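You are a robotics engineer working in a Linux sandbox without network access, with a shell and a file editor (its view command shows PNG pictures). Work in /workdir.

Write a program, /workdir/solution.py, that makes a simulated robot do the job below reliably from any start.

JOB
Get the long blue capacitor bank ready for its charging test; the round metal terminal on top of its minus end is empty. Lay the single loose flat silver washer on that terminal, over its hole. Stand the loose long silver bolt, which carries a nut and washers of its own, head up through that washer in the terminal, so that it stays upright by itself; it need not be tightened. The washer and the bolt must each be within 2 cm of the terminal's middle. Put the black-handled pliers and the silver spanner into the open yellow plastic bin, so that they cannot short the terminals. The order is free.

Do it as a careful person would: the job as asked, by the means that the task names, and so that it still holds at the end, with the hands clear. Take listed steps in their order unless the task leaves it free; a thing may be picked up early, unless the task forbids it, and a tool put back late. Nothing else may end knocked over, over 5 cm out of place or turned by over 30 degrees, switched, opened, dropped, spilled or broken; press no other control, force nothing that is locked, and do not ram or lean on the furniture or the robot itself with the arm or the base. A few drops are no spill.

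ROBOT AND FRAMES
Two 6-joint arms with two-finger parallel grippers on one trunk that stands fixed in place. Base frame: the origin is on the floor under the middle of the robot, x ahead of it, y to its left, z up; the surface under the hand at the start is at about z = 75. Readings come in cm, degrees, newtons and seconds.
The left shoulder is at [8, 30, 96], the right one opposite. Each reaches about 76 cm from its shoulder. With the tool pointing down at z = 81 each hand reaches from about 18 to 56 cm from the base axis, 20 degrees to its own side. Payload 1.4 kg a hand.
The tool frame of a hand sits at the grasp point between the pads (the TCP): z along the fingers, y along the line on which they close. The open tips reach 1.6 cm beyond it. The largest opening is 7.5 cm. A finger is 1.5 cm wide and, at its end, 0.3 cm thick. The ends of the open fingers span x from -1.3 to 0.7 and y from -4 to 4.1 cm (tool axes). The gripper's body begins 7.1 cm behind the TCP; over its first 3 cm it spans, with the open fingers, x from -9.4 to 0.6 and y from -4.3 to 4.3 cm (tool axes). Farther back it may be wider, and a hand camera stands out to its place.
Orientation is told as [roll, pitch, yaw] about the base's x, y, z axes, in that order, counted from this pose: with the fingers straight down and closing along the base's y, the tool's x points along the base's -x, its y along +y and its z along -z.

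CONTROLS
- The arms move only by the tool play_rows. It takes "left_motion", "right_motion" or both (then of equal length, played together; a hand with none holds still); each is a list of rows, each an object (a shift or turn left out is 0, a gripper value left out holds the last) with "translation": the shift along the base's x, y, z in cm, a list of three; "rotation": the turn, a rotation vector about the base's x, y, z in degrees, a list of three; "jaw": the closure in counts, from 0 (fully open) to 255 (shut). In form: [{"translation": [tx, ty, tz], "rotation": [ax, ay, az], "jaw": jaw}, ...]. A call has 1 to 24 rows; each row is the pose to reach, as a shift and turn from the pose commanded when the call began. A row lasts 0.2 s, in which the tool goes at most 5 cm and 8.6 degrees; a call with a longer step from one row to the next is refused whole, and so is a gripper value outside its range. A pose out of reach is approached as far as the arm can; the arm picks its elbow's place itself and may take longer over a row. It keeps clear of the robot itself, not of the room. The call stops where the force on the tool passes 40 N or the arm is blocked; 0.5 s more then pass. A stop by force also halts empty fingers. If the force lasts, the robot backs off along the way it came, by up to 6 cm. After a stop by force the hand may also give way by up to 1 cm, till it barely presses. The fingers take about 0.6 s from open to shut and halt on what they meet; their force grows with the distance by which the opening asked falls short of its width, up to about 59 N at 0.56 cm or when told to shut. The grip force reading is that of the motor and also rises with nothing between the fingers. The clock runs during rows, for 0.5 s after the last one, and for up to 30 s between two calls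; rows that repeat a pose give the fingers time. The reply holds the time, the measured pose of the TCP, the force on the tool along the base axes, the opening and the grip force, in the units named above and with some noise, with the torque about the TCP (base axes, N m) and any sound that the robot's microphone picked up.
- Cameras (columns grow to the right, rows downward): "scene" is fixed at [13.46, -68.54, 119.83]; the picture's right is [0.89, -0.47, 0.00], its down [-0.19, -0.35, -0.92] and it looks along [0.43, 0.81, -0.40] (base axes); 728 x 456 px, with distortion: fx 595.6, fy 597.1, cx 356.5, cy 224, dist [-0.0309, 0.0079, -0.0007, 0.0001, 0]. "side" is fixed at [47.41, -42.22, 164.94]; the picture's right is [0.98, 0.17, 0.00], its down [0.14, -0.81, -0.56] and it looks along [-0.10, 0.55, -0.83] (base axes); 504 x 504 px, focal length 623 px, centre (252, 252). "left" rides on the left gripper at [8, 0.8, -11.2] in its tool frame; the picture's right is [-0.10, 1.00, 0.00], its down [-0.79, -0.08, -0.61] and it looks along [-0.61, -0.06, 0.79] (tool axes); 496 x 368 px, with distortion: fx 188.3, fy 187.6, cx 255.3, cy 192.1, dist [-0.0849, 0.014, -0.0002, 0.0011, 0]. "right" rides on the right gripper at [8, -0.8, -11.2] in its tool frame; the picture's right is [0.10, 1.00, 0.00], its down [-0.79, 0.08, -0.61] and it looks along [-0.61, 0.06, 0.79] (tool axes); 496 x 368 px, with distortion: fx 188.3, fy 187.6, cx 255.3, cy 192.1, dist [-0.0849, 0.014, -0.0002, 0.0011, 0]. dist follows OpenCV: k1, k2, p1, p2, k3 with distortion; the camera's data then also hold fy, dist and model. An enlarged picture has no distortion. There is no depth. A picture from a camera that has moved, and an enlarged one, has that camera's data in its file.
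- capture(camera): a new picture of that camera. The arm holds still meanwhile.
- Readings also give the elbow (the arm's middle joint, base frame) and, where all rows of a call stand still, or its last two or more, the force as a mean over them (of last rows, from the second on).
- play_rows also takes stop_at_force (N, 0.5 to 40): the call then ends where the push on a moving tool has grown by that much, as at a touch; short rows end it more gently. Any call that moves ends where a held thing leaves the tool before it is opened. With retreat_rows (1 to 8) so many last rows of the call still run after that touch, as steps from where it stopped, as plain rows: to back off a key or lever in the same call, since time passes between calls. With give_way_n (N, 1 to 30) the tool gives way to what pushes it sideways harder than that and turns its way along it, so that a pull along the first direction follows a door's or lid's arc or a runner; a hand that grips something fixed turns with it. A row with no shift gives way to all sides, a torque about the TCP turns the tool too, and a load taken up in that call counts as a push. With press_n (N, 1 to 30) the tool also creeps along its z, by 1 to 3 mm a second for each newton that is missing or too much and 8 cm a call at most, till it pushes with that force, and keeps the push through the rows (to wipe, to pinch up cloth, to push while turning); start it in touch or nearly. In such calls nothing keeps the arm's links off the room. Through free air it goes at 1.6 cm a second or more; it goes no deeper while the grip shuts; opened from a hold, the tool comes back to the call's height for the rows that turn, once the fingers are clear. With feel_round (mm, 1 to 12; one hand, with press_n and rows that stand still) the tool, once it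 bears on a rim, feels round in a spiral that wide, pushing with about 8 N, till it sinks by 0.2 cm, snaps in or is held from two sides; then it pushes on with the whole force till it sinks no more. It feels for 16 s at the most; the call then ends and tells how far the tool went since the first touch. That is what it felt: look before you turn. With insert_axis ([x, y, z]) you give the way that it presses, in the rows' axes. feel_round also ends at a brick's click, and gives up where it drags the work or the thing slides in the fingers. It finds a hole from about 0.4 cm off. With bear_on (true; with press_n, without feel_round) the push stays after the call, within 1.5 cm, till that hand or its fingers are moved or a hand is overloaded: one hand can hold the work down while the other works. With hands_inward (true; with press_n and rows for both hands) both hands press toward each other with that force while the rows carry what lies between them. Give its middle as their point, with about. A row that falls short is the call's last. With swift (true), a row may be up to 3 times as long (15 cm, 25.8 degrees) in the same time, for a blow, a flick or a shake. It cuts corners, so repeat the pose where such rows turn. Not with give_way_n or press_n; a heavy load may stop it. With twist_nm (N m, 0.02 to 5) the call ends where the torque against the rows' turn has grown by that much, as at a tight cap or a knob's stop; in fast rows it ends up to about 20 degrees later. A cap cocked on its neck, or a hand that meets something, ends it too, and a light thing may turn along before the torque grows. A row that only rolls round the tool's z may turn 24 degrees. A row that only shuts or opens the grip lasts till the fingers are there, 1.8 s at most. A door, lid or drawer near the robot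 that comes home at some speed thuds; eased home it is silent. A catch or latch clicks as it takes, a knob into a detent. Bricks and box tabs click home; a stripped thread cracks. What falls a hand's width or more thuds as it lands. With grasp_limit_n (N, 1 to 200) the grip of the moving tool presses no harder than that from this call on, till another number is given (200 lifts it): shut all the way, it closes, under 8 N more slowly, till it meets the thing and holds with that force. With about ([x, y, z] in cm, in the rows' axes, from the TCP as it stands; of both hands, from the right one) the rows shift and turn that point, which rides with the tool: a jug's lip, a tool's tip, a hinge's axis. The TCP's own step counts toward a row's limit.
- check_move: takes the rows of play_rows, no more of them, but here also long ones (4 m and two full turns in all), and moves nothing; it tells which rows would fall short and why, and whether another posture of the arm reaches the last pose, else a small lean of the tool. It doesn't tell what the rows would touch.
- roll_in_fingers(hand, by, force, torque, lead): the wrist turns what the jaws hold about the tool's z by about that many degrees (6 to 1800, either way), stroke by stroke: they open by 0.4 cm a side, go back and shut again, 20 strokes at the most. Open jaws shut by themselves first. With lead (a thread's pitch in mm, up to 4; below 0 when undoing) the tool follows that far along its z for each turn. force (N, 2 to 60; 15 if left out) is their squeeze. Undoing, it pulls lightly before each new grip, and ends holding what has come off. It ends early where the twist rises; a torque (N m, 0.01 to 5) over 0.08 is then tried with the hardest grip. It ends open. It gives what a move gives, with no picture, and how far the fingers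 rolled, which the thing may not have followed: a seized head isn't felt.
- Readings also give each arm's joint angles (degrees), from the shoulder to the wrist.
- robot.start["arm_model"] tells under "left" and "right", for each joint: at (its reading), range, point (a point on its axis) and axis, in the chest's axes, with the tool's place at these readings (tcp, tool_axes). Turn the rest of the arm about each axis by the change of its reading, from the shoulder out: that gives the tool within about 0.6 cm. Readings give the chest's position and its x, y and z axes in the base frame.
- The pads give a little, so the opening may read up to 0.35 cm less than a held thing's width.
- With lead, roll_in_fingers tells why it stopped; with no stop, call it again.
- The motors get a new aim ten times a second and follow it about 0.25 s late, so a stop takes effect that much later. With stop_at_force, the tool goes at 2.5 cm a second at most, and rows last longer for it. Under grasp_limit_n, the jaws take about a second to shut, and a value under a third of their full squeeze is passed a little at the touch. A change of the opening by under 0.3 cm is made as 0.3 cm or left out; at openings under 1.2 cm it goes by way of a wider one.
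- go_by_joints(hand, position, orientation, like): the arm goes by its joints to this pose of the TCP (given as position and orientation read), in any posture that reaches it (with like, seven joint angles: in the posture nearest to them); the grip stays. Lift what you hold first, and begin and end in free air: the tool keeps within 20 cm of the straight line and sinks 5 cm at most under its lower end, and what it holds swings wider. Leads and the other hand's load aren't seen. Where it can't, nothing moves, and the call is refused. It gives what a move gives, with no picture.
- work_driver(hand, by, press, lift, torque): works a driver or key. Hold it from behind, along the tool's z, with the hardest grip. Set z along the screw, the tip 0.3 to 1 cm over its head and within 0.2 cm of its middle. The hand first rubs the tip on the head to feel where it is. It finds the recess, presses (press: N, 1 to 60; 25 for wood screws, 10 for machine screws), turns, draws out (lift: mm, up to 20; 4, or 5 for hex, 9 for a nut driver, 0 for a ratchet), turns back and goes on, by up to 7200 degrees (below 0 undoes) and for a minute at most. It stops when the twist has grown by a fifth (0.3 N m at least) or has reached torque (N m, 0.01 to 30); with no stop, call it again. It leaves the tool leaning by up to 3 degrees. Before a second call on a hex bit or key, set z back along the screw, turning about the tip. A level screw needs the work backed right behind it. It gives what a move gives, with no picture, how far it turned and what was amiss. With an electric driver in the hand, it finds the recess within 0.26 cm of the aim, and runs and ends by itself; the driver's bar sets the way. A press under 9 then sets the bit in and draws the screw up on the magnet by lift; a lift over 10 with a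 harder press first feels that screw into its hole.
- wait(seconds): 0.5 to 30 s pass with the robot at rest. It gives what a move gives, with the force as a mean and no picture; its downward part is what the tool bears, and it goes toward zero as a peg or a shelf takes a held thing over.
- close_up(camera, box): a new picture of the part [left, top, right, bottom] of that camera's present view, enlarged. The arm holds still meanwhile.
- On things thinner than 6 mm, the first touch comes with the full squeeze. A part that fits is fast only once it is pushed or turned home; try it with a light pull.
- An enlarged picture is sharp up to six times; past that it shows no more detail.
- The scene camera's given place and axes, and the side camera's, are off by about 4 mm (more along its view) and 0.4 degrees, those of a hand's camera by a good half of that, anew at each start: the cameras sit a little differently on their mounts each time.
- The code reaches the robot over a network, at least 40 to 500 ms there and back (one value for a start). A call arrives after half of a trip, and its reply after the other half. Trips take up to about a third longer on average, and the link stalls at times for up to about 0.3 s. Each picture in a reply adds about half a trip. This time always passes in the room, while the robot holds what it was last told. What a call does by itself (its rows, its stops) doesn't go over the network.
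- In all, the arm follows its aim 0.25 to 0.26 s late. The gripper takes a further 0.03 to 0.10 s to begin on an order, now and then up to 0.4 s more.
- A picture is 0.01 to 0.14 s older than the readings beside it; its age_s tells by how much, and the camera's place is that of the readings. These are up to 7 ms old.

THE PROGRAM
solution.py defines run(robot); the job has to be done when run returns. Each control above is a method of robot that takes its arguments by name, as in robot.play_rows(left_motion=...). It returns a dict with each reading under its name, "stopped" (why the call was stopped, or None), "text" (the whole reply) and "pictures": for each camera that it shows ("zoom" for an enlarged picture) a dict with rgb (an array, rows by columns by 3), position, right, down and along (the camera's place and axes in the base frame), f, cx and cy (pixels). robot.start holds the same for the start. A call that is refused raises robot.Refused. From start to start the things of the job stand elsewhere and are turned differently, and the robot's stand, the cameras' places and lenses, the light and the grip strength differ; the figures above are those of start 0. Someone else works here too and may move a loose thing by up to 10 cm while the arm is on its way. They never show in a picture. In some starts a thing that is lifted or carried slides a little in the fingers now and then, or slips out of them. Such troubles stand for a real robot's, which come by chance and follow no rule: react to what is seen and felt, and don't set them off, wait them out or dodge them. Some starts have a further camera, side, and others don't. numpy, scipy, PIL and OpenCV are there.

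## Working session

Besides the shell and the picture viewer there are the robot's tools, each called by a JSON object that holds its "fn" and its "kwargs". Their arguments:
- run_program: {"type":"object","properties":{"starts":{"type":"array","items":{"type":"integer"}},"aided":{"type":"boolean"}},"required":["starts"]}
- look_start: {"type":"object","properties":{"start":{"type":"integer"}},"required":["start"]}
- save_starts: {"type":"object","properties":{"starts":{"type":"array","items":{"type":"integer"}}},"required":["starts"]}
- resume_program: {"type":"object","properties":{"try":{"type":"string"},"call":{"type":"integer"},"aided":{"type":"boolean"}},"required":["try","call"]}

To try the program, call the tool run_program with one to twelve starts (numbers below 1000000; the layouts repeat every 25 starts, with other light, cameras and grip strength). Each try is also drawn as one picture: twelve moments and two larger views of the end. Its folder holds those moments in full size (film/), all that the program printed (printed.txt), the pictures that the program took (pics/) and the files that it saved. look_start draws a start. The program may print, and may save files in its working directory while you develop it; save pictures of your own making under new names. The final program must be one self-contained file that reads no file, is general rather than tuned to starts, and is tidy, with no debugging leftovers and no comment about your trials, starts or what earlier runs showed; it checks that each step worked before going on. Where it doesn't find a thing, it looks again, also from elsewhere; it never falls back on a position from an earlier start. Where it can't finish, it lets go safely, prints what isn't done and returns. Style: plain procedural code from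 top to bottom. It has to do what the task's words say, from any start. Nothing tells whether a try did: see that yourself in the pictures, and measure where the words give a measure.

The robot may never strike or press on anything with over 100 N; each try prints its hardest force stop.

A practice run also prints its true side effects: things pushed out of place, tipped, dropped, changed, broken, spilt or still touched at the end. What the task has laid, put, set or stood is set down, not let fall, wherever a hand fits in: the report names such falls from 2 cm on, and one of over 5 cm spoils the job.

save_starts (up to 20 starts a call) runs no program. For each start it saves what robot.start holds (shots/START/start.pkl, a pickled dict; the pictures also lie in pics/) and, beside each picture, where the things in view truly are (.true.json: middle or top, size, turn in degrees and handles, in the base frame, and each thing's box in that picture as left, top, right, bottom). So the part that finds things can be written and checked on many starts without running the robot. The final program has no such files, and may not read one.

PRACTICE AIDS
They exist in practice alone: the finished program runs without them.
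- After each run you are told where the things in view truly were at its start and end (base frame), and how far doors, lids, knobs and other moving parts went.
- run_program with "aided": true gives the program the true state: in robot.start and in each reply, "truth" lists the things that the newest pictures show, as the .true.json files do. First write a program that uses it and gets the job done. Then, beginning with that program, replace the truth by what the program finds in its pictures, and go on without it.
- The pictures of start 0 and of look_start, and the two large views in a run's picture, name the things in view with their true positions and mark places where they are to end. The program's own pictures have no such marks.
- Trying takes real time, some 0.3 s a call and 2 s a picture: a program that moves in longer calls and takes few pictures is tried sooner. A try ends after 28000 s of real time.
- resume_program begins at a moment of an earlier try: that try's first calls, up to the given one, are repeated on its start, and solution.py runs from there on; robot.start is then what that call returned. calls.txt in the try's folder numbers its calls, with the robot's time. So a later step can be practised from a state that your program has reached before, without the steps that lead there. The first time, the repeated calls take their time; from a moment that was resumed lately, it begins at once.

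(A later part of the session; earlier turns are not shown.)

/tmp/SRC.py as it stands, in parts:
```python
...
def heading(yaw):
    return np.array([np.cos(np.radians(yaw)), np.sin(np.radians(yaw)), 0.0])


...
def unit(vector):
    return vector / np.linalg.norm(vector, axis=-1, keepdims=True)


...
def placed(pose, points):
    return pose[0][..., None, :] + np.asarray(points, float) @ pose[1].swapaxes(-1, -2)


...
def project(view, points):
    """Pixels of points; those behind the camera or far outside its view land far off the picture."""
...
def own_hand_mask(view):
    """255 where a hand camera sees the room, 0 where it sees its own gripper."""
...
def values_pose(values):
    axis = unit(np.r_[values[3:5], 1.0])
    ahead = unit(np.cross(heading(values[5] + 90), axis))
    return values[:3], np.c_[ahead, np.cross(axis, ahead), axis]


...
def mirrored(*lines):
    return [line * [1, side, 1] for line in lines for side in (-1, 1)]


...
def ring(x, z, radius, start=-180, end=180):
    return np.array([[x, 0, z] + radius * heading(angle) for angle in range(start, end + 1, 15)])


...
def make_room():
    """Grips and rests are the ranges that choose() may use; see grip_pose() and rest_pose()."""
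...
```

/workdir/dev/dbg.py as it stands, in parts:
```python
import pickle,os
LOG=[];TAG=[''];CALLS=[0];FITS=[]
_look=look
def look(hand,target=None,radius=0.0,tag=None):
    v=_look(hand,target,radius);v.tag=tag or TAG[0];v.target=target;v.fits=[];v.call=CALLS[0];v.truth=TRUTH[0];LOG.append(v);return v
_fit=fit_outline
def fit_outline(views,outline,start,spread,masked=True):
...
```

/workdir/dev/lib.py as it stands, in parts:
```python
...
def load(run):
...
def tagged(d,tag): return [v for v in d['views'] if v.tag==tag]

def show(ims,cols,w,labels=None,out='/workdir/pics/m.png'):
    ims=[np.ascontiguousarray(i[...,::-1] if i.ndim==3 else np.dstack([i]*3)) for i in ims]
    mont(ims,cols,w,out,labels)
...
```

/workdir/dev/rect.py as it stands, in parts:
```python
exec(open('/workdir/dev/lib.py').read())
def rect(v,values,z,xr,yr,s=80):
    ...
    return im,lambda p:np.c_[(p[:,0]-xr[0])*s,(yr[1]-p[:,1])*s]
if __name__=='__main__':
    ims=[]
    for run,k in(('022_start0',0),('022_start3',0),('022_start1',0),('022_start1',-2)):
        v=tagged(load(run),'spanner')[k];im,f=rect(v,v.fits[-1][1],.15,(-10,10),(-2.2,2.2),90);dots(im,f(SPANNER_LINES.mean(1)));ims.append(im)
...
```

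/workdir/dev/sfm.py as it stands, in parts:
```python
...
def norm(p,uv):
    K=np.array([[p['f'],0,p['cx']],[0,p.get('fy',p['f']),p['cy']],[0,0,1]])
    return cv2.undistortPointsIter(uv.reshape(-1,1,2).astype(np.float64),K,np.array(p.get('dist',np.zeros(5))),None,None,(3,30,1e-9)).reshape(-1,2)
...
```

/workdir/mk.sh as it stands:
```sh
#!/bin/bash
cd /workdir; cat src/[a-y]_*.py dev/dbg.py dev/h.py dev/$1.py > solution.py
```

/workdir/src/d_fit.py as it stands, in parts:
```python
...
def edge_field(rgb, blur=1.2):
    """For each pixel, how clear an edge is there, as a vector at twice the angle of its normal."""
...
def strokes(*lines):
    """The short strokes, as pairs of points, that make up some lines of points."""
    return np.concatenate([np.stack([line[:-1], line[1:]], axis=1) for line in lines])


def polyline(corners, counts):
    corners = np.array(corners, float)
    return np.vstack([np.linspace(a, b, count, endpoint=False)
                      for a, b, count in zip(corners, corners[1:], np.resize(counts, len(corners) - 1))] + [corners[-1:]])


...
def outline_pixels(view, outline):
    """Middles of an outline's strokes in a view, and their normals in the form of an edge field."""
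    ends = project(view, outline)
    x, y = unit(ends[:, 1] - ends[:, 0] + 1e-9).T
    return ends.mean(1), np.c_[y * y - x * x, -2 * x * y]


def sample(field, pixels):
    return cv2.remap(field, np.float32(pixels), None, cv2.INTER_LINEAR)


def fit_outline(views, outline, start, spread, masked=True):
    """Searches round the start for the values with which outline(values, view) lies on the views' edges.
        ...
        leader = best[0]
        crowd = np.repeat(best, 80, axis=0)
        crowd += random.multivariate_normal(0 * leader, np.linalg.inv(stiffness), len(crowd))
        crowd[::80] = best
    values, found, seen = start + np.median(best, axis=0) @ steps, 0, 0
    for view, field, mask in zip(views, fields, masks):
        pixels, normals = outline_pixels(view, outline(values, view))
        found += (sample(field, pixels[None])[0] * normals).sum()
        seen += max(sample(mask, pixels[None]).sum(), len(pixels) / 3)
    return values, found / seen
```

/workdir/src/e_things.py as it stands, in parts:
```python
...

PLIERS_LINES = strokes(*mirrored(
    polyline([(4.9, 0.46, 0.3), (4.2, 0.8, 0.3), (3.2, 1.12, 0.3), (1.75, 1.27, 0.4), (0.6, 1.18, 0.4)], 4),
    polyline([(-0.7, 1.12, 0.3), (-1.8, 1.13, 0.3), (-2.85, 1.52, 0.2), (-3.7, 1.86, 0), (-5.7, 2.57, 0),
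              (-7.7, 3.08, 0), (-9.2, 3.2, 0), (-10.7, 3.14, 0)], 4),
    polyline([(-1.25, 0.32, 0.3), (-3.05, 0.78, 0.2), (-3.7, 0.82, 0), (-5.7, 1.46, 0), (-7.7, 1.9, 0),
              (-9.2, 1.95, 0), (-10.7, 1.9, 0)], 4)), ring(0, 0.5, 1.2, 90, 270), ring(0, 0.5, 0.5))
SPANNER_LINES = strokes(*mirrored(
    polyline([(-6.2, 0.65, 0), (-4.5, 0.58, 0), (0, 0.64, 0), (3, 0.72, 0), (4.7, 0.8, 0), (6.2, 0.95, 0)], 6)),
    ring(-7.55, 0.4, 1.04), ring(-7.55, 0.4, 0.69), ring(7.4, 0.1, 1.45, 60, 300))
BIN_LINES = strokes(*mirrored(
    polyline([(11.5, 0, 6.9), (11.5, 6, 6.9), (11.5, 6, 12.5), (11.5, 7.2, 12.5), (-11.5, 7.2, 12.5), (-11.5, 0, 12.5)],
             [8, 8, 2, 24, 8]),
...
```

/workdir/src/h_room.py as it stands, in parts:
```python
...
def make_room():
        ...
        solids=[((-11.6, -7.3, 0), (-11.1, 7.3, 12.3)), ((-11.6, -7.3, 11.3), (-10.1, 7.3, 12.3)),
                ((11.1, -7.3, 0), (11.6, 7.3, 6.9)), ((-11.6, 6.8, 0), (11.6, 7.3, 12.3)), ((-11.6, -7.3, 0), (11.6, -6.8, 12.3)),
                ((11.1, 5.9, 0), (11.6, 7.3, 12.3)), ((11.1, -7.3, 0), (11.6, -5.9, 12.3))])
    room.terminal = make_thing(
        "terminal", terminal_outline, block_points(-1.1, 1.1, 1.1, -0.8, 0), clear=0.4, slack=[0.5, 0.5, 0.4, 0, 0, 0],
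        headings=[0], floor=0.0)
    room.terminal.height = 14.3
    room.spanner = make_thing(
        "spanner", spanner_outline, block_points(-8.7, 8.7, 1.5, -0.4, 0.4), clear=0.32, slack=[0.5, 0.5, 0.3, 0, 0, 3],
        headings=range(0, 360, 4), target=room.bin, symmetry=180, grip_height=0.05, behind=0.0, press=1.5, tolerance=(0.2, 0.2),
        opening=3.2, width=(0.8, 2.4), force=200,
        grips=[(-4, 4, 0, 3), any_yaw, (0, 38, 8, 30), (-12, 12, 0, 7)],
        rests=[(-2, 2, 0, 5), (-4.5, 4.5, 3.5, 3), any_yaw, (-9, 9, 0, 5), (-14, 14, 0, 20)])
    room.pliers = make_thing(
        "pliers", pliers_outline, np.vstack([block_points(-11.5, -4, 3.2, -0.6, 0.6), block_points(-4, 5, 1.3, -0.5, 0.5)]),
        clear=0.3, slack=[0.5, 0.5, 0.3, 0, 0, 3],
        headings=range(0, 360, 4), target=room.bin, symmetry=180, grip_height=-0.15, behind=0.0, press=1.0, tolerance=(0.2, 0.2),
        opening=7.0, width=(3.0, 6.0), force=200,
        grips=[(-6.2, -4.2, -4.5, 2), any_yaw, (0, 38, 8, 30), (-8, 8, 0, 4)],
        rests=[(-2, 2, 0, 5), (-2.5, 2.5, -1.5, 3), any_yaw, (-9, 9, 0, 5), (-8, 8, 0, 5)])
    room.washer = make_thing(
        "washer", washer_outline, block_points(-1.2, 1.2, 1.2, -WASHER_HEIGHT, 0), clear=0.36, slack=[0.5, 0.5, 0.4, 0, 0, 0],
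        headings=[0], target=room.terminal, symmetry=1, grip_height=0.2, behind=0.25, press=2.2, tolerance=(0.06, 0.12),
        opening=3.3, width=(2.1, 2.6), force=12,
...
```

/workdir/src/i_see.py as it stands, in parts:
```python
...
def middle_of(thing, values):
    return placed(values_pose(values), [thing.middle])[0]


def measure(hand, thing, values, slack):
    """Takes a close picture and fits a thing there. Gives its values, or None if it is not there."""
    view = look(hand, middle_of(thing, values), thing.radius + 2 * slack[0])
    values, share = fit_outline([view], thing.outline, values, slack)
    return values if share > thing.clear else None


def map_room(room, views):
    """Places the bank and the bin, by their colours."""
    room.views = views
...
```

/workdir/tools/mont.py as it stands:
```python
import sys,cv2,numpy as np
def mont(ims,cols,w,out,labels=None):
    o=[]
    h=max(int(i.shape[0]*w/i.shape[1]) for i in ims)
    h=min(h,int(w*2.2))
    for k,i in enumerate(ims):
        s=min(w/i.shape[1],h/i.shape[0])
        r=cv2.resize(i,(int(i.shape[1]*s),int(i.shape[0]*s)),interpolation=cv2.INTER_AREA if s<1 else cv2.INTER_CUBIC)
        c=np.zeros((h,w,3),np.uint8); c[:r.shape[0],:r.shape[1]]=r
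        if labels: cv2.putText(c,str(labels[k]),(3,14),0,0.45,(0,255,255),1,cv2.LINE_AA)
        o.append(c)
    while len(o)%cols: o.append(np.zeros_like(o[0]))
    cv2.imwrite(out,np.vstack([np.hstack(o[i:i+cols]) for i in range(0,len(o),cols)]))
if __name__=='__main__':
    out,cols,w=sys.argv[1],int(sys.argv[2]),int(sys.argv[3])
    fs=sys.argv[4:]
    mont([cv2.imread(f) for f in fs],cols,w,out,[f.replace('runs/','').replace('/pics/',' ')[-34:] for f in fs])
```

View /workdir/pics/m.png

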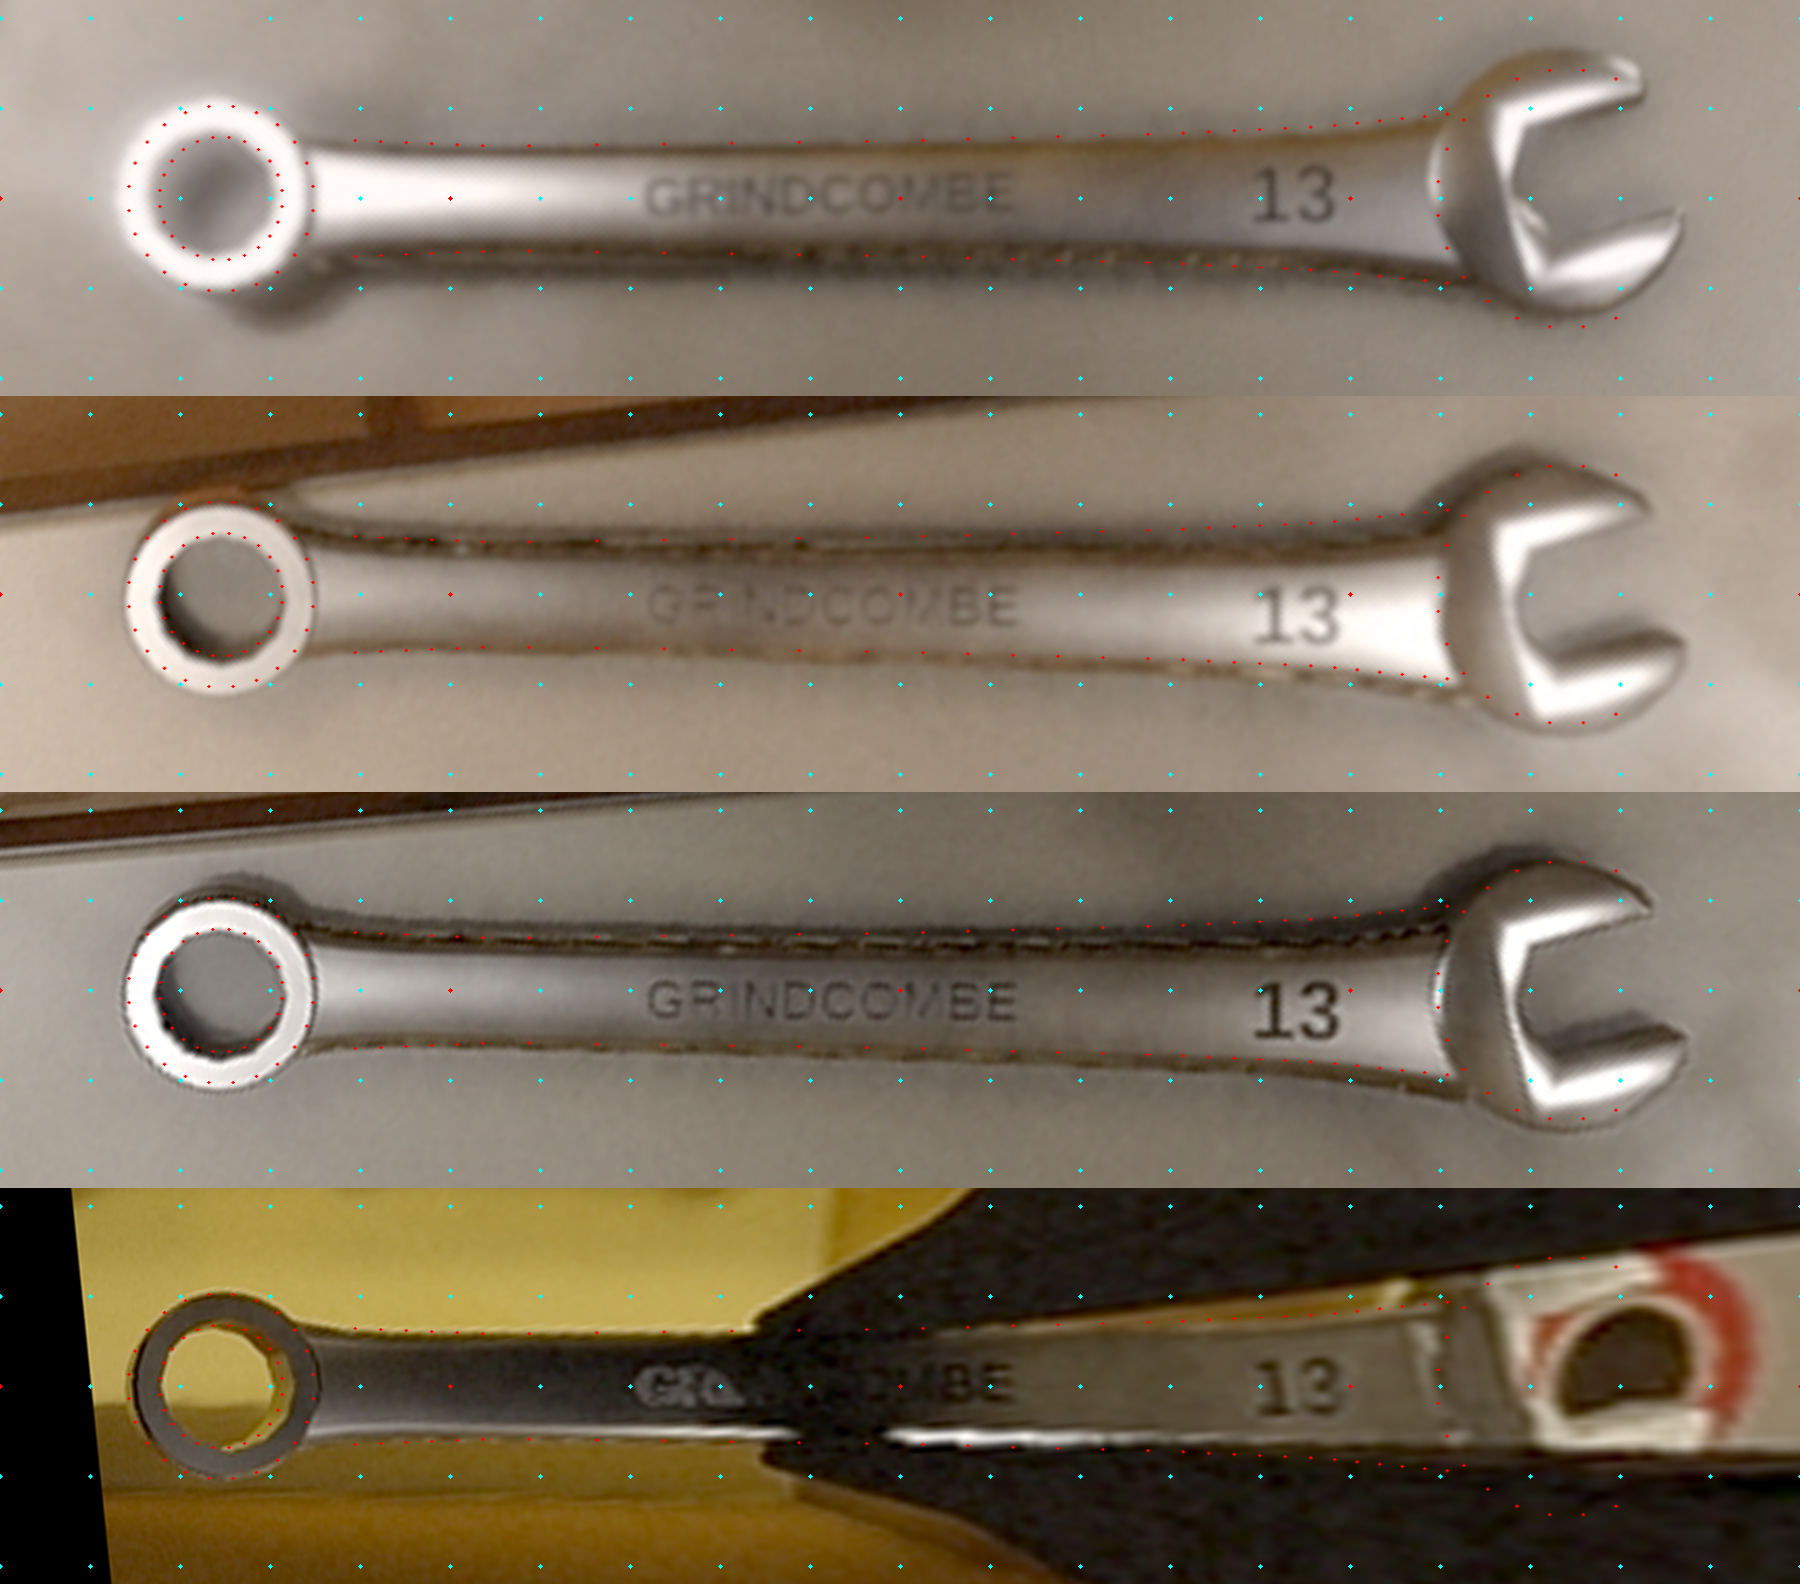

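```bash
cd /workdir; python3 - <<'EOF'
s=open('src/d_fit.py').read()
s=s.replace('''    """Middles of an outline's strokes in a view, and their normals in the form of an edge field."""
    ends = project(view, outline)
    x, y = unit(ends[:, 1] - ends[:, 0] + 1e-9).T
    return ends.mean(1), np.c_[y * y - x * x, -2 * x * y]
''','''    """Middles of an outline's strokes in a view, and their normals in the form of an edge field.

    Strokes that look very short there count for less.
    """
    ends = project(view, outline)
    x, y = (ends[:, 1] - ends[:, 0] + 1e-6).T
    weights = np.minimum(np.hypot(x, y), 8)
    return ends.mean(1), np.c_[y * y - x * x, -2 * x * y] * (weights / weights.mean() / (x * x + y * y))[:, None]
''')
s=s.replace("seen += max(sample(mask, pixels[None]).sum(), len(pixels) / 3)","seen += max(sample(mask, pixels[None])[0] @ np.hypot(*normals.T), len(pixels) / 3)")
open('src/d_fit.py','w').write(s)
EOF
cat > dev/refine.py <<'EOF'
exec(open('/workdir/dev/lib.py').read())
from scipy.optimize import minimize
def refine(views,build,p0,sig,rounds=3,blurs=(1.5,1.0,0)):
    """build(p)->lines in the thing's frame"""
    p=np.array(p0,float);sig=np.array(sig,float)
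    X=[v.fits[-1][1].copy() for v in views]
    F0=[edge_field(v.rgb)*(own_hand_mask(v)>0)[...,None] for v in views]
    for r in range(rounds+1):
        L=build(p);Q=[]
        for k,v in enumerate(views):
            X[k],q=fit_outline([v],lambda x,v:placed(values_pose(x),L.reshape(-1,3)).reshape(L.shape),X[k],[.15,.15,.15,.015,.015,1.]);Q.append(q)
        print(r,np.round(Q,2),np.mean(Q).round(3))
        if r==rounds:break
        b=blurs[r];F=[cv2.GaussianBlur(f,(0,0),b) if b else f for f in F0];P=[values_pose(x) for x in X]
        def score(p):
            L=build(p);s=0
            for v,f,po in zip(views,F,P):
                px,n=outline_pixels(v,placed(po,L.reshape(-1,3)).reshape(L.shape));s+=(sample(f,px[None])[0]*n).sum()/len(px)
            return s/len(views)-0.0004*(((p-p0)/np.maximum(sig,1e-9))**2).sum()
        for sweep in range(2):
            for i in np.flatnonzero(sig):
                c=[p+np.eye(len(p))[i]*sig[i]*d for d in(-1,-.5,-.25,-.1,0,.1,.25,.5,1)];p=max(c,key=score)
    return p,X
if __name__=='__main__':
  D=[load(r) for r in('022_start0','022_start3','022_start1')]
  if sys.argv[1]=='spanner':
    V=[v for d in D for v in tagged(d,'spanner')[:8] if v.fits[-1][2]>.25]
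    def build(p):
        xs=(-6.2,-4.5,0,3,4.7,6.0)
        return strokes(*mirrored(polyline([(x,y,p[6]+(p[7]-p[6])*(x+6.2)/12.2) for x,y in zip(xs,p[:6])],6)),ring(p[8],p[9],p[10]),ring(p[8],p[9],p[11]),ring(p[12],p[13],p[14],75,285))
    p,X=refine(V,build,[.63,.57,.6,.66,.73,.88,0,0,-7.55,.4,1.04,.69,7.42,.1,1.46],[.06]*6+[0,.15,0,.15,.05,.05,.1,.15,.06])
  else:
    V=[v for d in D for v in tagged(d,'pliers')[:8] if v.fits[-1][2]>.25]
    A=np.array([(4.9,0.46,0.3),(4.2,0.8,0.3),(3.2,1.12,0.3),(1.75,1.27,0.4),(0.6,1.18,0.4),(-0.7,1.12,0.3),(-1.8,1.13,0.3),(-2.85,1.52,0.2),(-3.7,1.86,0),(-5.7,2.57,0),(-7.7,3.08,0),(-9.2,3.2,0),(-10.7,3.14,0),(-11.4,2.85,0),(-11.4,2.2,0),(-10.7,1.9,0),(-9.2,1.95,0),(-7.7,1.9,0),(-5.7,1.46,0),(-3.7,.82,0),(-3.05,.7,.2),(-1.25,.32,.3)])
    def build(p):
        B=p[:66].reshape(-1,3);return strokes(*mirrored(polyline(B[:5],4),polyline(B[5:],4)),ring(0,.5,p[66],90,270),ring(0,.5,p[67]))
    S=np.tile([0,.1,.15],(22,1));S[13:15,0]=.2;S[0,0]=.2
    p,X=refine(V,build,np.r_[A.ravel(),1.2,.5],np.r_[S.ravel(),.05,.05])
  print(np.round(p,2).tolist());print(np.array(X).round(2)[:8])
EOF
python3 dev/refine.py spanner & python3 dev/refine.py pliers > /tmp/p.txt; wait; cat /tmp/p.txt
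```

```text
0 [0.48 0.48 0.3  0.35 0.49 0.48 0.39 0.31 0.49 0.35 0.49 0.36 0.48 0.34 0.43 0.45 0.42 0.36 0.38 0.35 0.53 0.5 ] 0.42
1 [0.48 0.49 0.3  0.35 0.49 0.49 0.41 0.31 0.5  0.4  0.5  0.41 0.49 0.4  0.47 0.49 0.44 0.38 0.38 0.35 0.55 0.55] 0.437
2 [0.48 0.5  0.3  0.35 0.49 0.5  0.41 0.31 0.5  0.43 0.5  0.43 0.5  0.43 0.47 0.52 0.47 0.4  0.41 0.34 0.52 0.54] 0.445
3 [0.47 0.5  0.24 0.35 0.48 0.5  0.4  0.32 0.52 0.44 0.52 0.43 0.51 0.42 0.48 0.54 0.49 0.42 0.43 0.35 0.5  0.53] 0.448
[0.66, 0.58, 0.6, 0.68, 0.72, 0.89, 0.0, -0.08, -7.55, 0.37, 1.02, 0.73, 7.41, 0.12, 1.44]
[[ 35.94  -8.68  74.86   0.05  -0.03 270.78]
 [ 35.67  -8.38  74.78  -0.01  -0.03 268.98]
 [ 35.68  -8.31  74.96  -0.    -0.03 269.69]
 [ 35.72  -8.92  75.58   0.     0.01 271.03]
 [ 36.    -8.74  74.78   0.05  -0.05 270.95]
 [ 35.66  -8.41  74.81  -0.02  -0.03 268.93]
 [ 35.64  -8.51  75.05  -0.01  -0.04 269.29]
 [ 35.75  -9.06  75.66  -0.02   0.01 270.91]]
0 [0.49 0.54 0.35 0.3  0.5  0.54 0.37 0.26 0.49 0.48 0.35 0.27 0.48 0.47 0.34 0.29 0.48 0.42 0.35 0.48 0.43 0.35 0.47 0.41] 0.413
1 [0.52 0.63 0.45 0.37 0.52 0.62 0.46 0.34 0.52 0.56 0.44 0.34 0.51 0.54 0.43 0.36 0.54 0.53 0.43 0.53 0.52 0.43 0.52 0.54] 0.485
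2 [0.53 0.64 0.47 0.39 0.53 0.63 0.48 0.36 0.53 0.58 0.45 0.34 0.53 0.55 0.45 0.37 0.55 0.55 0.44 0.53 0.54 0.44 0.54 0.56] 0.499
3 [0.54 0.64 0.48 0.4  0.53 0.63 0.49 0.37 0.55 0.58 0.46 0.34 0.55 0.56 0.45 0.38 0.56 0.55 0.44 0.54 0.55 0.44 0.55 0.56] 0.506
[4.85, 0.5, 0.22, 4.2, 0.82, 0.22, 3.2, 1.12, 0.23, 1.75, 1.26, 0.38, 0.6, 1.23, 0.44, -0.7, 1.23, 0.22, -1.8, 1.12, 0.38, -2.85, 1.51, 0.07, -3.7, 1.9, 0.03, -5.7, 2.61, 0.08, -7.7, 3.08, 0.08, -9.2, 3.2, -0.03, -10.7, 3.13, -0.08, -11.37, 2.73, -0.26, -11.47, 2.12, -0.07, -10.7, 1.82, -0.13, -9.2, 1.96, 0.0, -7.7, 1.85, 0.09, -5.7, 1.39, 0.02, -3.7, 0.78, -0.19, -3.05, 0.6, 0.03, -1.25, 0.29, 0.19, 1.15, 0.49]
[[37.83 13.1  76.2   0.   -0.01 77.88]
 [38.24 13.36 75.66  0.01  0.02 78.98]
 [38.25 13.34 75.7   0.03  0.01 79.05]
 [38.27 13.32 75.64  0.03  0.01 78.97]
 [37.85 13.11 76.28  0.01 -0.01 77.84]
 [38.25 13.36 75.66 -0.    0.02 78.9 ]
 [38.23 13.38 75.68  0.02  0.01 79.04]
 [38.25 13.31 75.69  0.03  0.01 78.96]]
```

```bash
cd /workdir; python3 - <<'EOF'
s=open('src/e_things.py').read()
i=s.index('PLIERS_LINES =');j=s.index('BIN_LINES =')
s=s[:i]+'''PLIERS_LINES = strokes(*mirrored(
    polyline([(4.85, 0.5, 0.22), (4.2, 0.82, 0.22), (3.2, 1.12, 0.23), (1.75, 1.26, 0.38), (0.6, 1.23, 0.44)], 4),
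    polyline([(-0.7, 1.2, 0.25), (-1.8, 1.12, 0.35), (-2.85, 1.51, 0.07), (-3.7, 1.9, 0.03), (-5.7, 2.61, 0.08),
              (-7.7, 3.08, 0.08), (-9.2, 3.2, 0), (-10.7, 3.13, -0.08), (-11.37, 2.73, -0.2), (-11.47, 2.12, -0.1),
              (-10.7, 1.82, -0.13), (-9.2, 1.96, 0), (-7.7, 1.85, 0.09), (-5.7, 1.39, 0), (-3.7, 0.78, -0.15),
              (-3.05, 0.6, 0), (-1.25, 0.29, 0.2)], 4)), ring(0, 0.5, 1.15, 90, 270), ring(0, 0.5, 0.5))
SPANNER_LINES = strokes(
    *mirrored(polyline([(-6.2, 0.66, 0), (-4.5, 0.58, 0), (0, 0.6, 0), (3, 0.68, 0), (4.7, 0.72, 0), (6, 0.89, 0)], 6)),
    ring(-7.55, 0.37, 1.02), ring(-7.55, 0.37, 0.72), ring(7.42, 0.1, 1.45, 75, 300) + [0, 0.18, 0],
    polyline([(8.3, 1.12, 0.1), (6.98, 0.8, 0.1), (6.85, 0, 0.1), (7.3, -0.56, 0.1), (8.65, -0.18, 0.1)], [5, 3, 3, 5]))
'''+s[j:]
open('src/e_things.py','w').write(s)
s=open('dev/refine.py').read()
s=s.replace("ring(p[12],p[13],p[14],75,285))","ring(p[12],p[13],p[14],75,300)+[0,p[15],0],polyline(np.c_[p[16:26].reshape(5,2),[p[26]]*5],[5,3,3,5]))")
s=s.replace("[.63,.57,.6,.66,.73,.88,0,0,-7.55,.4,1.04,.69,7.42,.1,1.46],[.06]*6+[0,.15,0,.15,.05,.05,.1,.15,.06]","[.66,.58,.6,.68,.72,.89,0,0,-7.55,.37,1.02,.72,7.42,.1,1.45,.18,8.3,1.12,6.98,.8,6.85,0,7.3,-.56,8.65,-.18,.1],[.06]*6+[0,.15,0,.15,.05,.05,.1,.15,.06,.1]+[.1]*11")
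open('dev/refine.py','w').write(s)
EOF
python3 dev/refine.py spanner
```

```text
0 [0.39 0.43 0.31 0.32 0.41 0.43 0.38 0.31 0.5  0.39 0.49 0.39 0.49 0.39 0.45 0.49 0.44 0.39 0.4  0.35 0.5  0.51] 0.416
1 [0.41 0.44 0.3  0.32 0.44 0.45 0.39 0.32 0.5  0.4  0.49 0.4  0.49 0.39 0.46 0.5  0.46 0.4  0.41 0.35 0.5  0.52] 0.424
2 [0.43 0.45 0.3  0.33 0.45 0.45 0.39 0.32 0.5  0.41 0.49 0.41 0.49 0.4  0.46 0.52 0.48 0.42 0.44 0.35 0.48 0.53] 0.432
3 [0.43 0.45 0.3  0.34 0.46 0.45 0.4  0.32 0.51 0.41 0.5  0.4  0.5  0.4  0.47 0.52 0.48 0.42 0.44 0.35 0.47 0.54] 0.434
[0.66, 0.61, 0.59, 0.67, 0.7, 0.87, 0.0, -0.02, -7.55, 0.37, 1.02, 0.73, 7.41, 0.08, 1.44, 0.14, 8.25, 1.14, 6.99, 0.76, 6.87, -0.01, 7.27, -0.57, 8.64, -0.22, 0.09]
[[ 35.91  -8.77  74.84   0.05  -0.07 270.95]
 [ 35.69  -8.53  75.08   0.01  -0.01 269.33]
 [ 35.65  -8.46  75.16  -0.    -0.02 269.37]
 [ 35.76  -8.94  75.63  -0.01   0.01 269.66]
 [ 35.92  -8.89  74.9    0.06  -0.08 271.04]
 [ 35.66  -8.35  74.83   0.01  -0.02 269.27]
 [ 35.65  -8.93  75.72  -0.01   0.02 270.24]
 [ 35.77  -8.98  75.55  -0.01   0.   269.83]]
```

```bash
cd /workdir; cat > /tmp/t.py <<'EOF'
exec(open('/workdir/dev/lib.py').read())
room=make_room();rng=np.random.default_rng(1);name=sys.argv[1];th=getattr(room,name)
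for r in('022_start0','022_start3','022_start1'):
    for v in tagged(load(r),name)[:4]:
        x=v.fits[-1][1];o=[]
        for sl in(th.slack,[.15,.15,.15,0,0,2]):
            good=fit_outline([v],th.outline,x+np.array(sl)*rng.normal(size=6)*.7,sl)[1];bad=[]
            for k in range(5):
                a=rng.uniform(0,360);g=x+np.r_[heading(a)*rng.uniform(2.5,7),0,0,rng.normal()*8]
                y,q=fit_outline([v],th.outline,g,sl)
                if np.linalg.norm(y[:2]-x[:2])>1.2:bad.append(q)
            o+=[round(good,2),np.sort(bad).round(2)[-3:]]
        print(name,r,v.call,*o)
EOF
python3 /tmp/t.py spanner & python3 /tmp/t.py pliers > /tmp/p.txt; wait; cat /tmp/p.txt
```

```text
spanner 022_start0 82 0.4 [0.21 0.25 0.25] 0.38 [0.23 0.24 0.25]
spanner 022_start0 86 0.42 [0.16 0.27 0.28] 0.42 [0.08 0.14 0.23]
spanner 022_start0 90 0.3 [0.19 0.31 0.38] 0.3 [0.07 0.1  0.11]
spanner 022_start0 95 0.3 [0.13 0.22 0.27] 0.3 [0.13 0.16 0.17]
spanner 022_start3 82 0.49 [0.09 0.11 0.32] 0.49 [0.11 0.12 0.13]
spanner 022_start3 86 0.38 [0.21 0.28 0.28] 0.38 [0.04 0.07 0.14]
spanner 022_start3 93 0.48 [0.16 0.17 0.29] 0.48 [0.03 0.1  0.18]
spanner 022_start3 97 0.39 [0.07 0.07 0.08] 0.39 [0.04 0.09 0.16]
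spanner 022_start1 81 0.5 [0.24 0.26 0.27] 0.45 [0.11 0.16 0.22]
spanner 022_start1 85 0.48 [0.18 0.22 0.23] 0.48 [0.07 0.08 0.18]
spanner 022_start1 89 0.44 [0.26 0.27 0.39] 0.44 [0.08 0.1  0.2 ]
spanner 022_start1 94 0.38 [0.2  0.24 0.25] 0.38 [0.14 0.19 0.25]
pliers 022_start0 134 0.54 [0.13 0.16 0.22] 0.54 [0.1  0.17 0.21]
pliers 022_start0 138 0.62 [0.13 0.13 0.16] 0.62 [0.1  0.14 0.17]
pliers 022_start0 143 0.43 [0.1  0.12 0.16] 0.43 [0.08 0.08 0.09]
pliers 022_start0 147 0.37 [0.1  0.12 0.17] 0.36 [0.07 0.07 0.08]
pliers 022_start3 113 0.54 [0.15 0.16 0.2 ] 0.54 [0.14 0.16 0.18]
pliers 022_start3 117 0.57 [0.2  0.24 0.26] 0.58 [0.13 0.14 0.15]
pliers 022_start3 122 0.45 [0.09 0.11 0.15] 0.45 [0.08 0.11 0.17]
pliers 022_start3 126 0.34 [0.1  0.14 0.14] 0.34 [0.1  0.11 0.11]
pliers 022_start1 126 0.56 [0.12 0.14 0.21] 0.56 [0.09 0.17 0.18]
pliers 022_start1 130 0.55 [0.13 0.18 0.27] 0.55 [0.09 0.11 0.15]
pliers 022_start1 134 0.43 [0.06 0.08 0.1 ] 0.43 [0.06 0.13 0.13]
pliers 022_start1 140 0.54 [0.12 0.13] 0.54 [0.14 0.17 0.2 ]
```

```bash
cd /workdir; python3 - <<'EOF'
s=open('src/i_see.py').read()
s=s.replace('''def measure(hand, thing, values, slack):
    """Takes a close picture and fits a thing there. Gives its values, or None if it is not there."""
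    view = look(hand, middle_of(thing, values), thing.radius + 2 * slack[0])
    values, share = fit_outline([view], thing.outline, values, slack)
    return values if share > thing.clear else None
''','''def measure(hand, thing, values, slack):
    """Takes a close picture and fits a thing there. Gives its values, or None if it is not there.

    The wider the slack, the likelier a chance fit, and the more of the outline must show.
    """
    view = look(hand, middle_of(thing, values), thing.radius + 2 * slack[0])
    values, share = fit_outline([view], thing.outline, values, slack)
    return values if share > thing.clear * (1.0 if slack[0] > 0.25 else 0.7) else None
''')
open('src/i_see.py','w').write(s)
s=open('src/h_room.py').read()
s=s.replace("clear=0.3, slack=[0.5, 0.5, 0.3, 0, 0, 3]","clear=0.32, slack=[0.5, 0.5, 0.3, 0, 0, 3]")
open('src/h_room.py','w').write(s)
s=open('dev/dbg.py').read()
s=s.replace("import pickle,os\n","import pickle,os\n_print=print\ndef print(*a):\n    with open('log.txt','a') as f:_print(*a,file=f)\n    if a and str(a[0]).startswith(('FAILED','Not')):_print(*a)\n")
open('dev/dbg.py','w').write(s)
EOF
./mk.sh f1
```

```text
(no output)
```

{"fn": "run_program", "kwargs": {"starts": [0,3], "aided": true}}

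```text
start 0: the program ran to its end; ended at 327 s after 194 calls; force stops 0; side effects: none; picture: runs/023_start0/film.png
truly, at the start (base frame, cm): washer middle [53.0, 10.0, 75.1], turned -90.0 degrees; supercapacitor bank middle [43.5, 34.9, 82.1], turned -82.0 degrees; minus terminal bolt middle [34.0, 25.0, 78.4], turned -90.0 degrees; pliers middle [38.8, 10.1, 75.6], turned 81.0 degrees; parts bin middle [53.9, -8.2, 81.2], turned 91.0 degrees; spanner middle [36.0, -9.0, 75.4], turned -90.0 degrees; minus terminal nut middle [34.0, 25.0, 76.5], turned to 90.0 degrees (shut 0.0, open 12470.0); minus terminal washer middle [34.0, 25.0, 75.8], slid to -0.02 (shut 0.0, open 4.3); marker pen middle [47.0, -34.0, 75.9], turned 7.0 degrees; pen middle [45.0, -41.0, 75.5], turned -6.0 degrees; glass fuse middle [57.0, -23.5, 75.3], turned -65.0 degrees; plus terminal washer middle [41.3, 50.6, 89.4], slid to -0.0 (shut 0.0, open 2.7); plus spring washer middle [41.3, 50.6, 89.6], slid to 0.03 (shut 0.0, open 2.8); plus terminal nut middle [41.3, 50.6, 90.0], turned to 90.0 degrees (shut 0.0, open 7862.0); plus terminal bolt middle [41.3, 50.6, 91.1], turned -82.0 degrees; pliers handle middle [36.7, 10.3, 75.6], turned to 5.0 degrees (shut 0.0, open 34.0)
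truly, at the end (base frame, cm): washer middle [53.0, 10.0, 75.1], turned -90.0 degrees; supercapacitor bank middle [43.5, 34.9, 82.1], turned -82.0 degrees; minus terminal bolt middle [34.0, 25.0, 78.4], turned -90.0 degrees; pliers middle [37.8, 8.4, 75.6], turned 77.0 degrees; parts bin middle [53.9, -8.2, 81.3], turned 91.0 degrees; spanner middle [52.1, -5.9, 75.8], turned 176.0 degrees; plus terminal bolt middle [41.3, 50.6, 91.1], turned -82.0 degrees; plus terminal nut middle [41.3, 50.6, 90.0], turned to 90.0 degrees (shut 0.0, open 7862.0); plus terminal washer middle [41.3, 50.6, 89.4], slid to -0.0 (shut 0.0, open 2.7); minus terminal nut middle [34.0, 25.0, 76.5], turned to 90.0 degrees (shut 0.0, open 12470.0); minus spring washer middle [34.0, 25.0, 76.1], slid to 0.03 (shut 0.0, open 4.4); minus terminal washer middle [34.0, 25.0, 75.8], slid to -0.02 (shut 0.0, open 4.3); marker pen middle [47.0, -34.0, 75.9], turned 7.0 degrees; pen middle [45.0, -41.0, 75.5], turned -6.0 degrees; pliers handle middle [36.0, 8.6, 75.6], turned to 0.0 degrees (shut 0.0, open 34.0); adapter minus wire middle [53.0, 36.6, 75.2]
truly, parts that move: minus terminal nut turns from 0 (shut) to 12470 (open) degrees: 90 at the start, 90 to 90 on the way, 90 at the end; minus terminal washer slides from 0 (shut) to 43 (open) mm: -0.2 at the start, -0.2 to -0.2 on the way, -0.2 at the end; plus terminal washer slides from 0 (shut) to 27 (open) mm: -0 at the start, -0 to -0 on the way, -0 at the end; plus spring washer slides from 0 (shut) to 28 (open) mm: 0.3 at the start, 0.3 to 0.3 on the way, 0.3 at the end; plus terminal nut turns from 0 (shut) to 7862 (open) degrees: 90 at the start, 90 to 90 on the way, 90 at the end; pliers handle turns from 0 (shut) to 34 (open) degrees: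 5 at the start, -0 to 5 on the way, 0 at the end; black alligator clip lever turns from 0 (shut) to 38 (open) degrees: -0 at the start, -0 to -0 on the way, -0 at the end; multimeter range dial turns from 0 (shut) to 180 (open) degrees: 54 at the start, 54 to 54 on the way, 54 at the end
FAILED the pliers is not in the fingers
FAILED the pliers is not in the fingers
FAILED the pliers is no longer where it was

start 3: the program ran to its end; ended at 283 s after 188 calls; force stops 0; side effects: none; picture: runs/023_start3/film.png
truly, at the start (base frame, cm): washer middle [58.0, 10.0, 75.1], turned -90.0 degrees; supercapacitor bank middle [48.5, 34.9, 82.1], turned -82.0 degrees; minus terminal bolt middle [39.0, 25.0, 78.4], turned -90.0 degrees; pliers middle [43.8, 10.1, 75.6], turned 81.0 degrees; parts bin middle [58.0, -12.0, 81.2], turned -90.0 degrees; spanner middle [38.2, -10.0, 75.4], turned 83.0 degrees; minus terminal nut middle [39.0, 25.0, 76.5], turned to 90.0 degrees (shut 0.0, open 12470.0); minus terminal washer middle [39.0, 25.0, 75.8], slid to -0.02 (shut 0.0, open 4.3); marker pen middle [52.0, -34.0, 75.9], turned 7.0 degrees; pen middle [50.0, -41.0, 75.5], turned -6.0 degrees; plus terminal washer middle [46.3, 50.6, 89.4], slid to -0.0 (shut 0.0, open 2.7); plus spring washer middle [46.3, 50.6, 89.6], slid to 0.03 (shut 0.0, open 2.8); plus terminal nut middle [46.3, 50.6, 90.0], turned to 90.0 degrees (shut 0.0, open 7862.0); plus terminal bolt middle [46.3, 50.6, 91.1], turned -82.0 degrees; adapter minus wire middle [58.0, 36.6, 75.2]; pliers handle middle [41.7, 10.3, 75.6], turned to 5.0 degrees (shut 0.0, open 34.0)
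truly, at the end (base frame, cm): washer middle [58.0, 10.0, 75.1], turned -90.0 degrees; supercapacitor bank middle [48.5, 34.9, 82.1], turned -82.0 degrees; minus terminal bolt middle [39.0, 25.0, 78.4], turned -90.0 degrees; pliers middle [57.3, -12.4, 76.5], turned 1.0 degrees; parts bin middle [58.0, -12.0, 81.2], turned -90.0 degrees; spanner middle [58.1, -14.0, 75.8], turned -3.0 degrees; plus terminal bolt middle [46.3, 50.6, 91.1], turned -82.0 degrees; minus terminal nut middle [39.0, 25.0, 76.5], turned to 90.0 degrees (shut 0.0, open 12470.0); plus terminal nut middle [46.3, 50.6, 90.0], turned to 90.0 degrees (shut 0.0, open 7862.0); minus terminal washer middle [39.0, 25.0, 75.8], slid to -0.02 (shut 0.0, open 4.3); plus terminal washer middle [46.3, 50.6, 89.4], slid to -0.0 (shut 0.0, open 2.7); pen middle [50.0, -41.0, 75.5], turned -6.0 degrees; marker pen middle [52.0, -34.0, 75.9], turned 7.0 degrees; adapter minus wire middle [58.0, 36.6, 75.2]; adapter plus wire middle [56.4, 44.0, 75.4]; notebook middle [52.0, -53.0, 75.6], turned -96.0 degrees
truly, parts that move: minus terminal nut turns from 0 (shut) to 12470 (open) degrees: 90 at the start, 90 to 90 on the way, 90 at the end; minus terminal washer slides from 0 (shut) to 43 (open) mm: -0.2 at the start, -0.2 to -0.2 on the way, -0.2 at the end; plus terminal washer slides from 0 (shut) to 27 (open) mm: -0 at the start, -0 to -0 on the way, -0 at the end; plus spring washer slides from 0 (shut) to 28 (open) mm: 0.3 at the start, 0.3 to 0.3 on the way, 0.3 at the end; plus terminal nut turns from 0 (shut) to 7862 (open) degrees: 90 at the start, 90 to 90 on the way, 90 at the end; pliers handle turns from 0 (shut) to 34 (open) degrees: 5 at the start, -0 to 5 on the way, 0 at the end; black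 alligator clip lever turns from 0 (shut) to 38 (open) degrees: -0 at the start, -0 to -0 on the way, -0 at the end; minus spring washer slides from 0 (shut) to 44 (open) mm: 0.3 at the start, 0.3 to 0.3 on the way, 0.3 at the end
FAILED the spanner is no longer where it was
```

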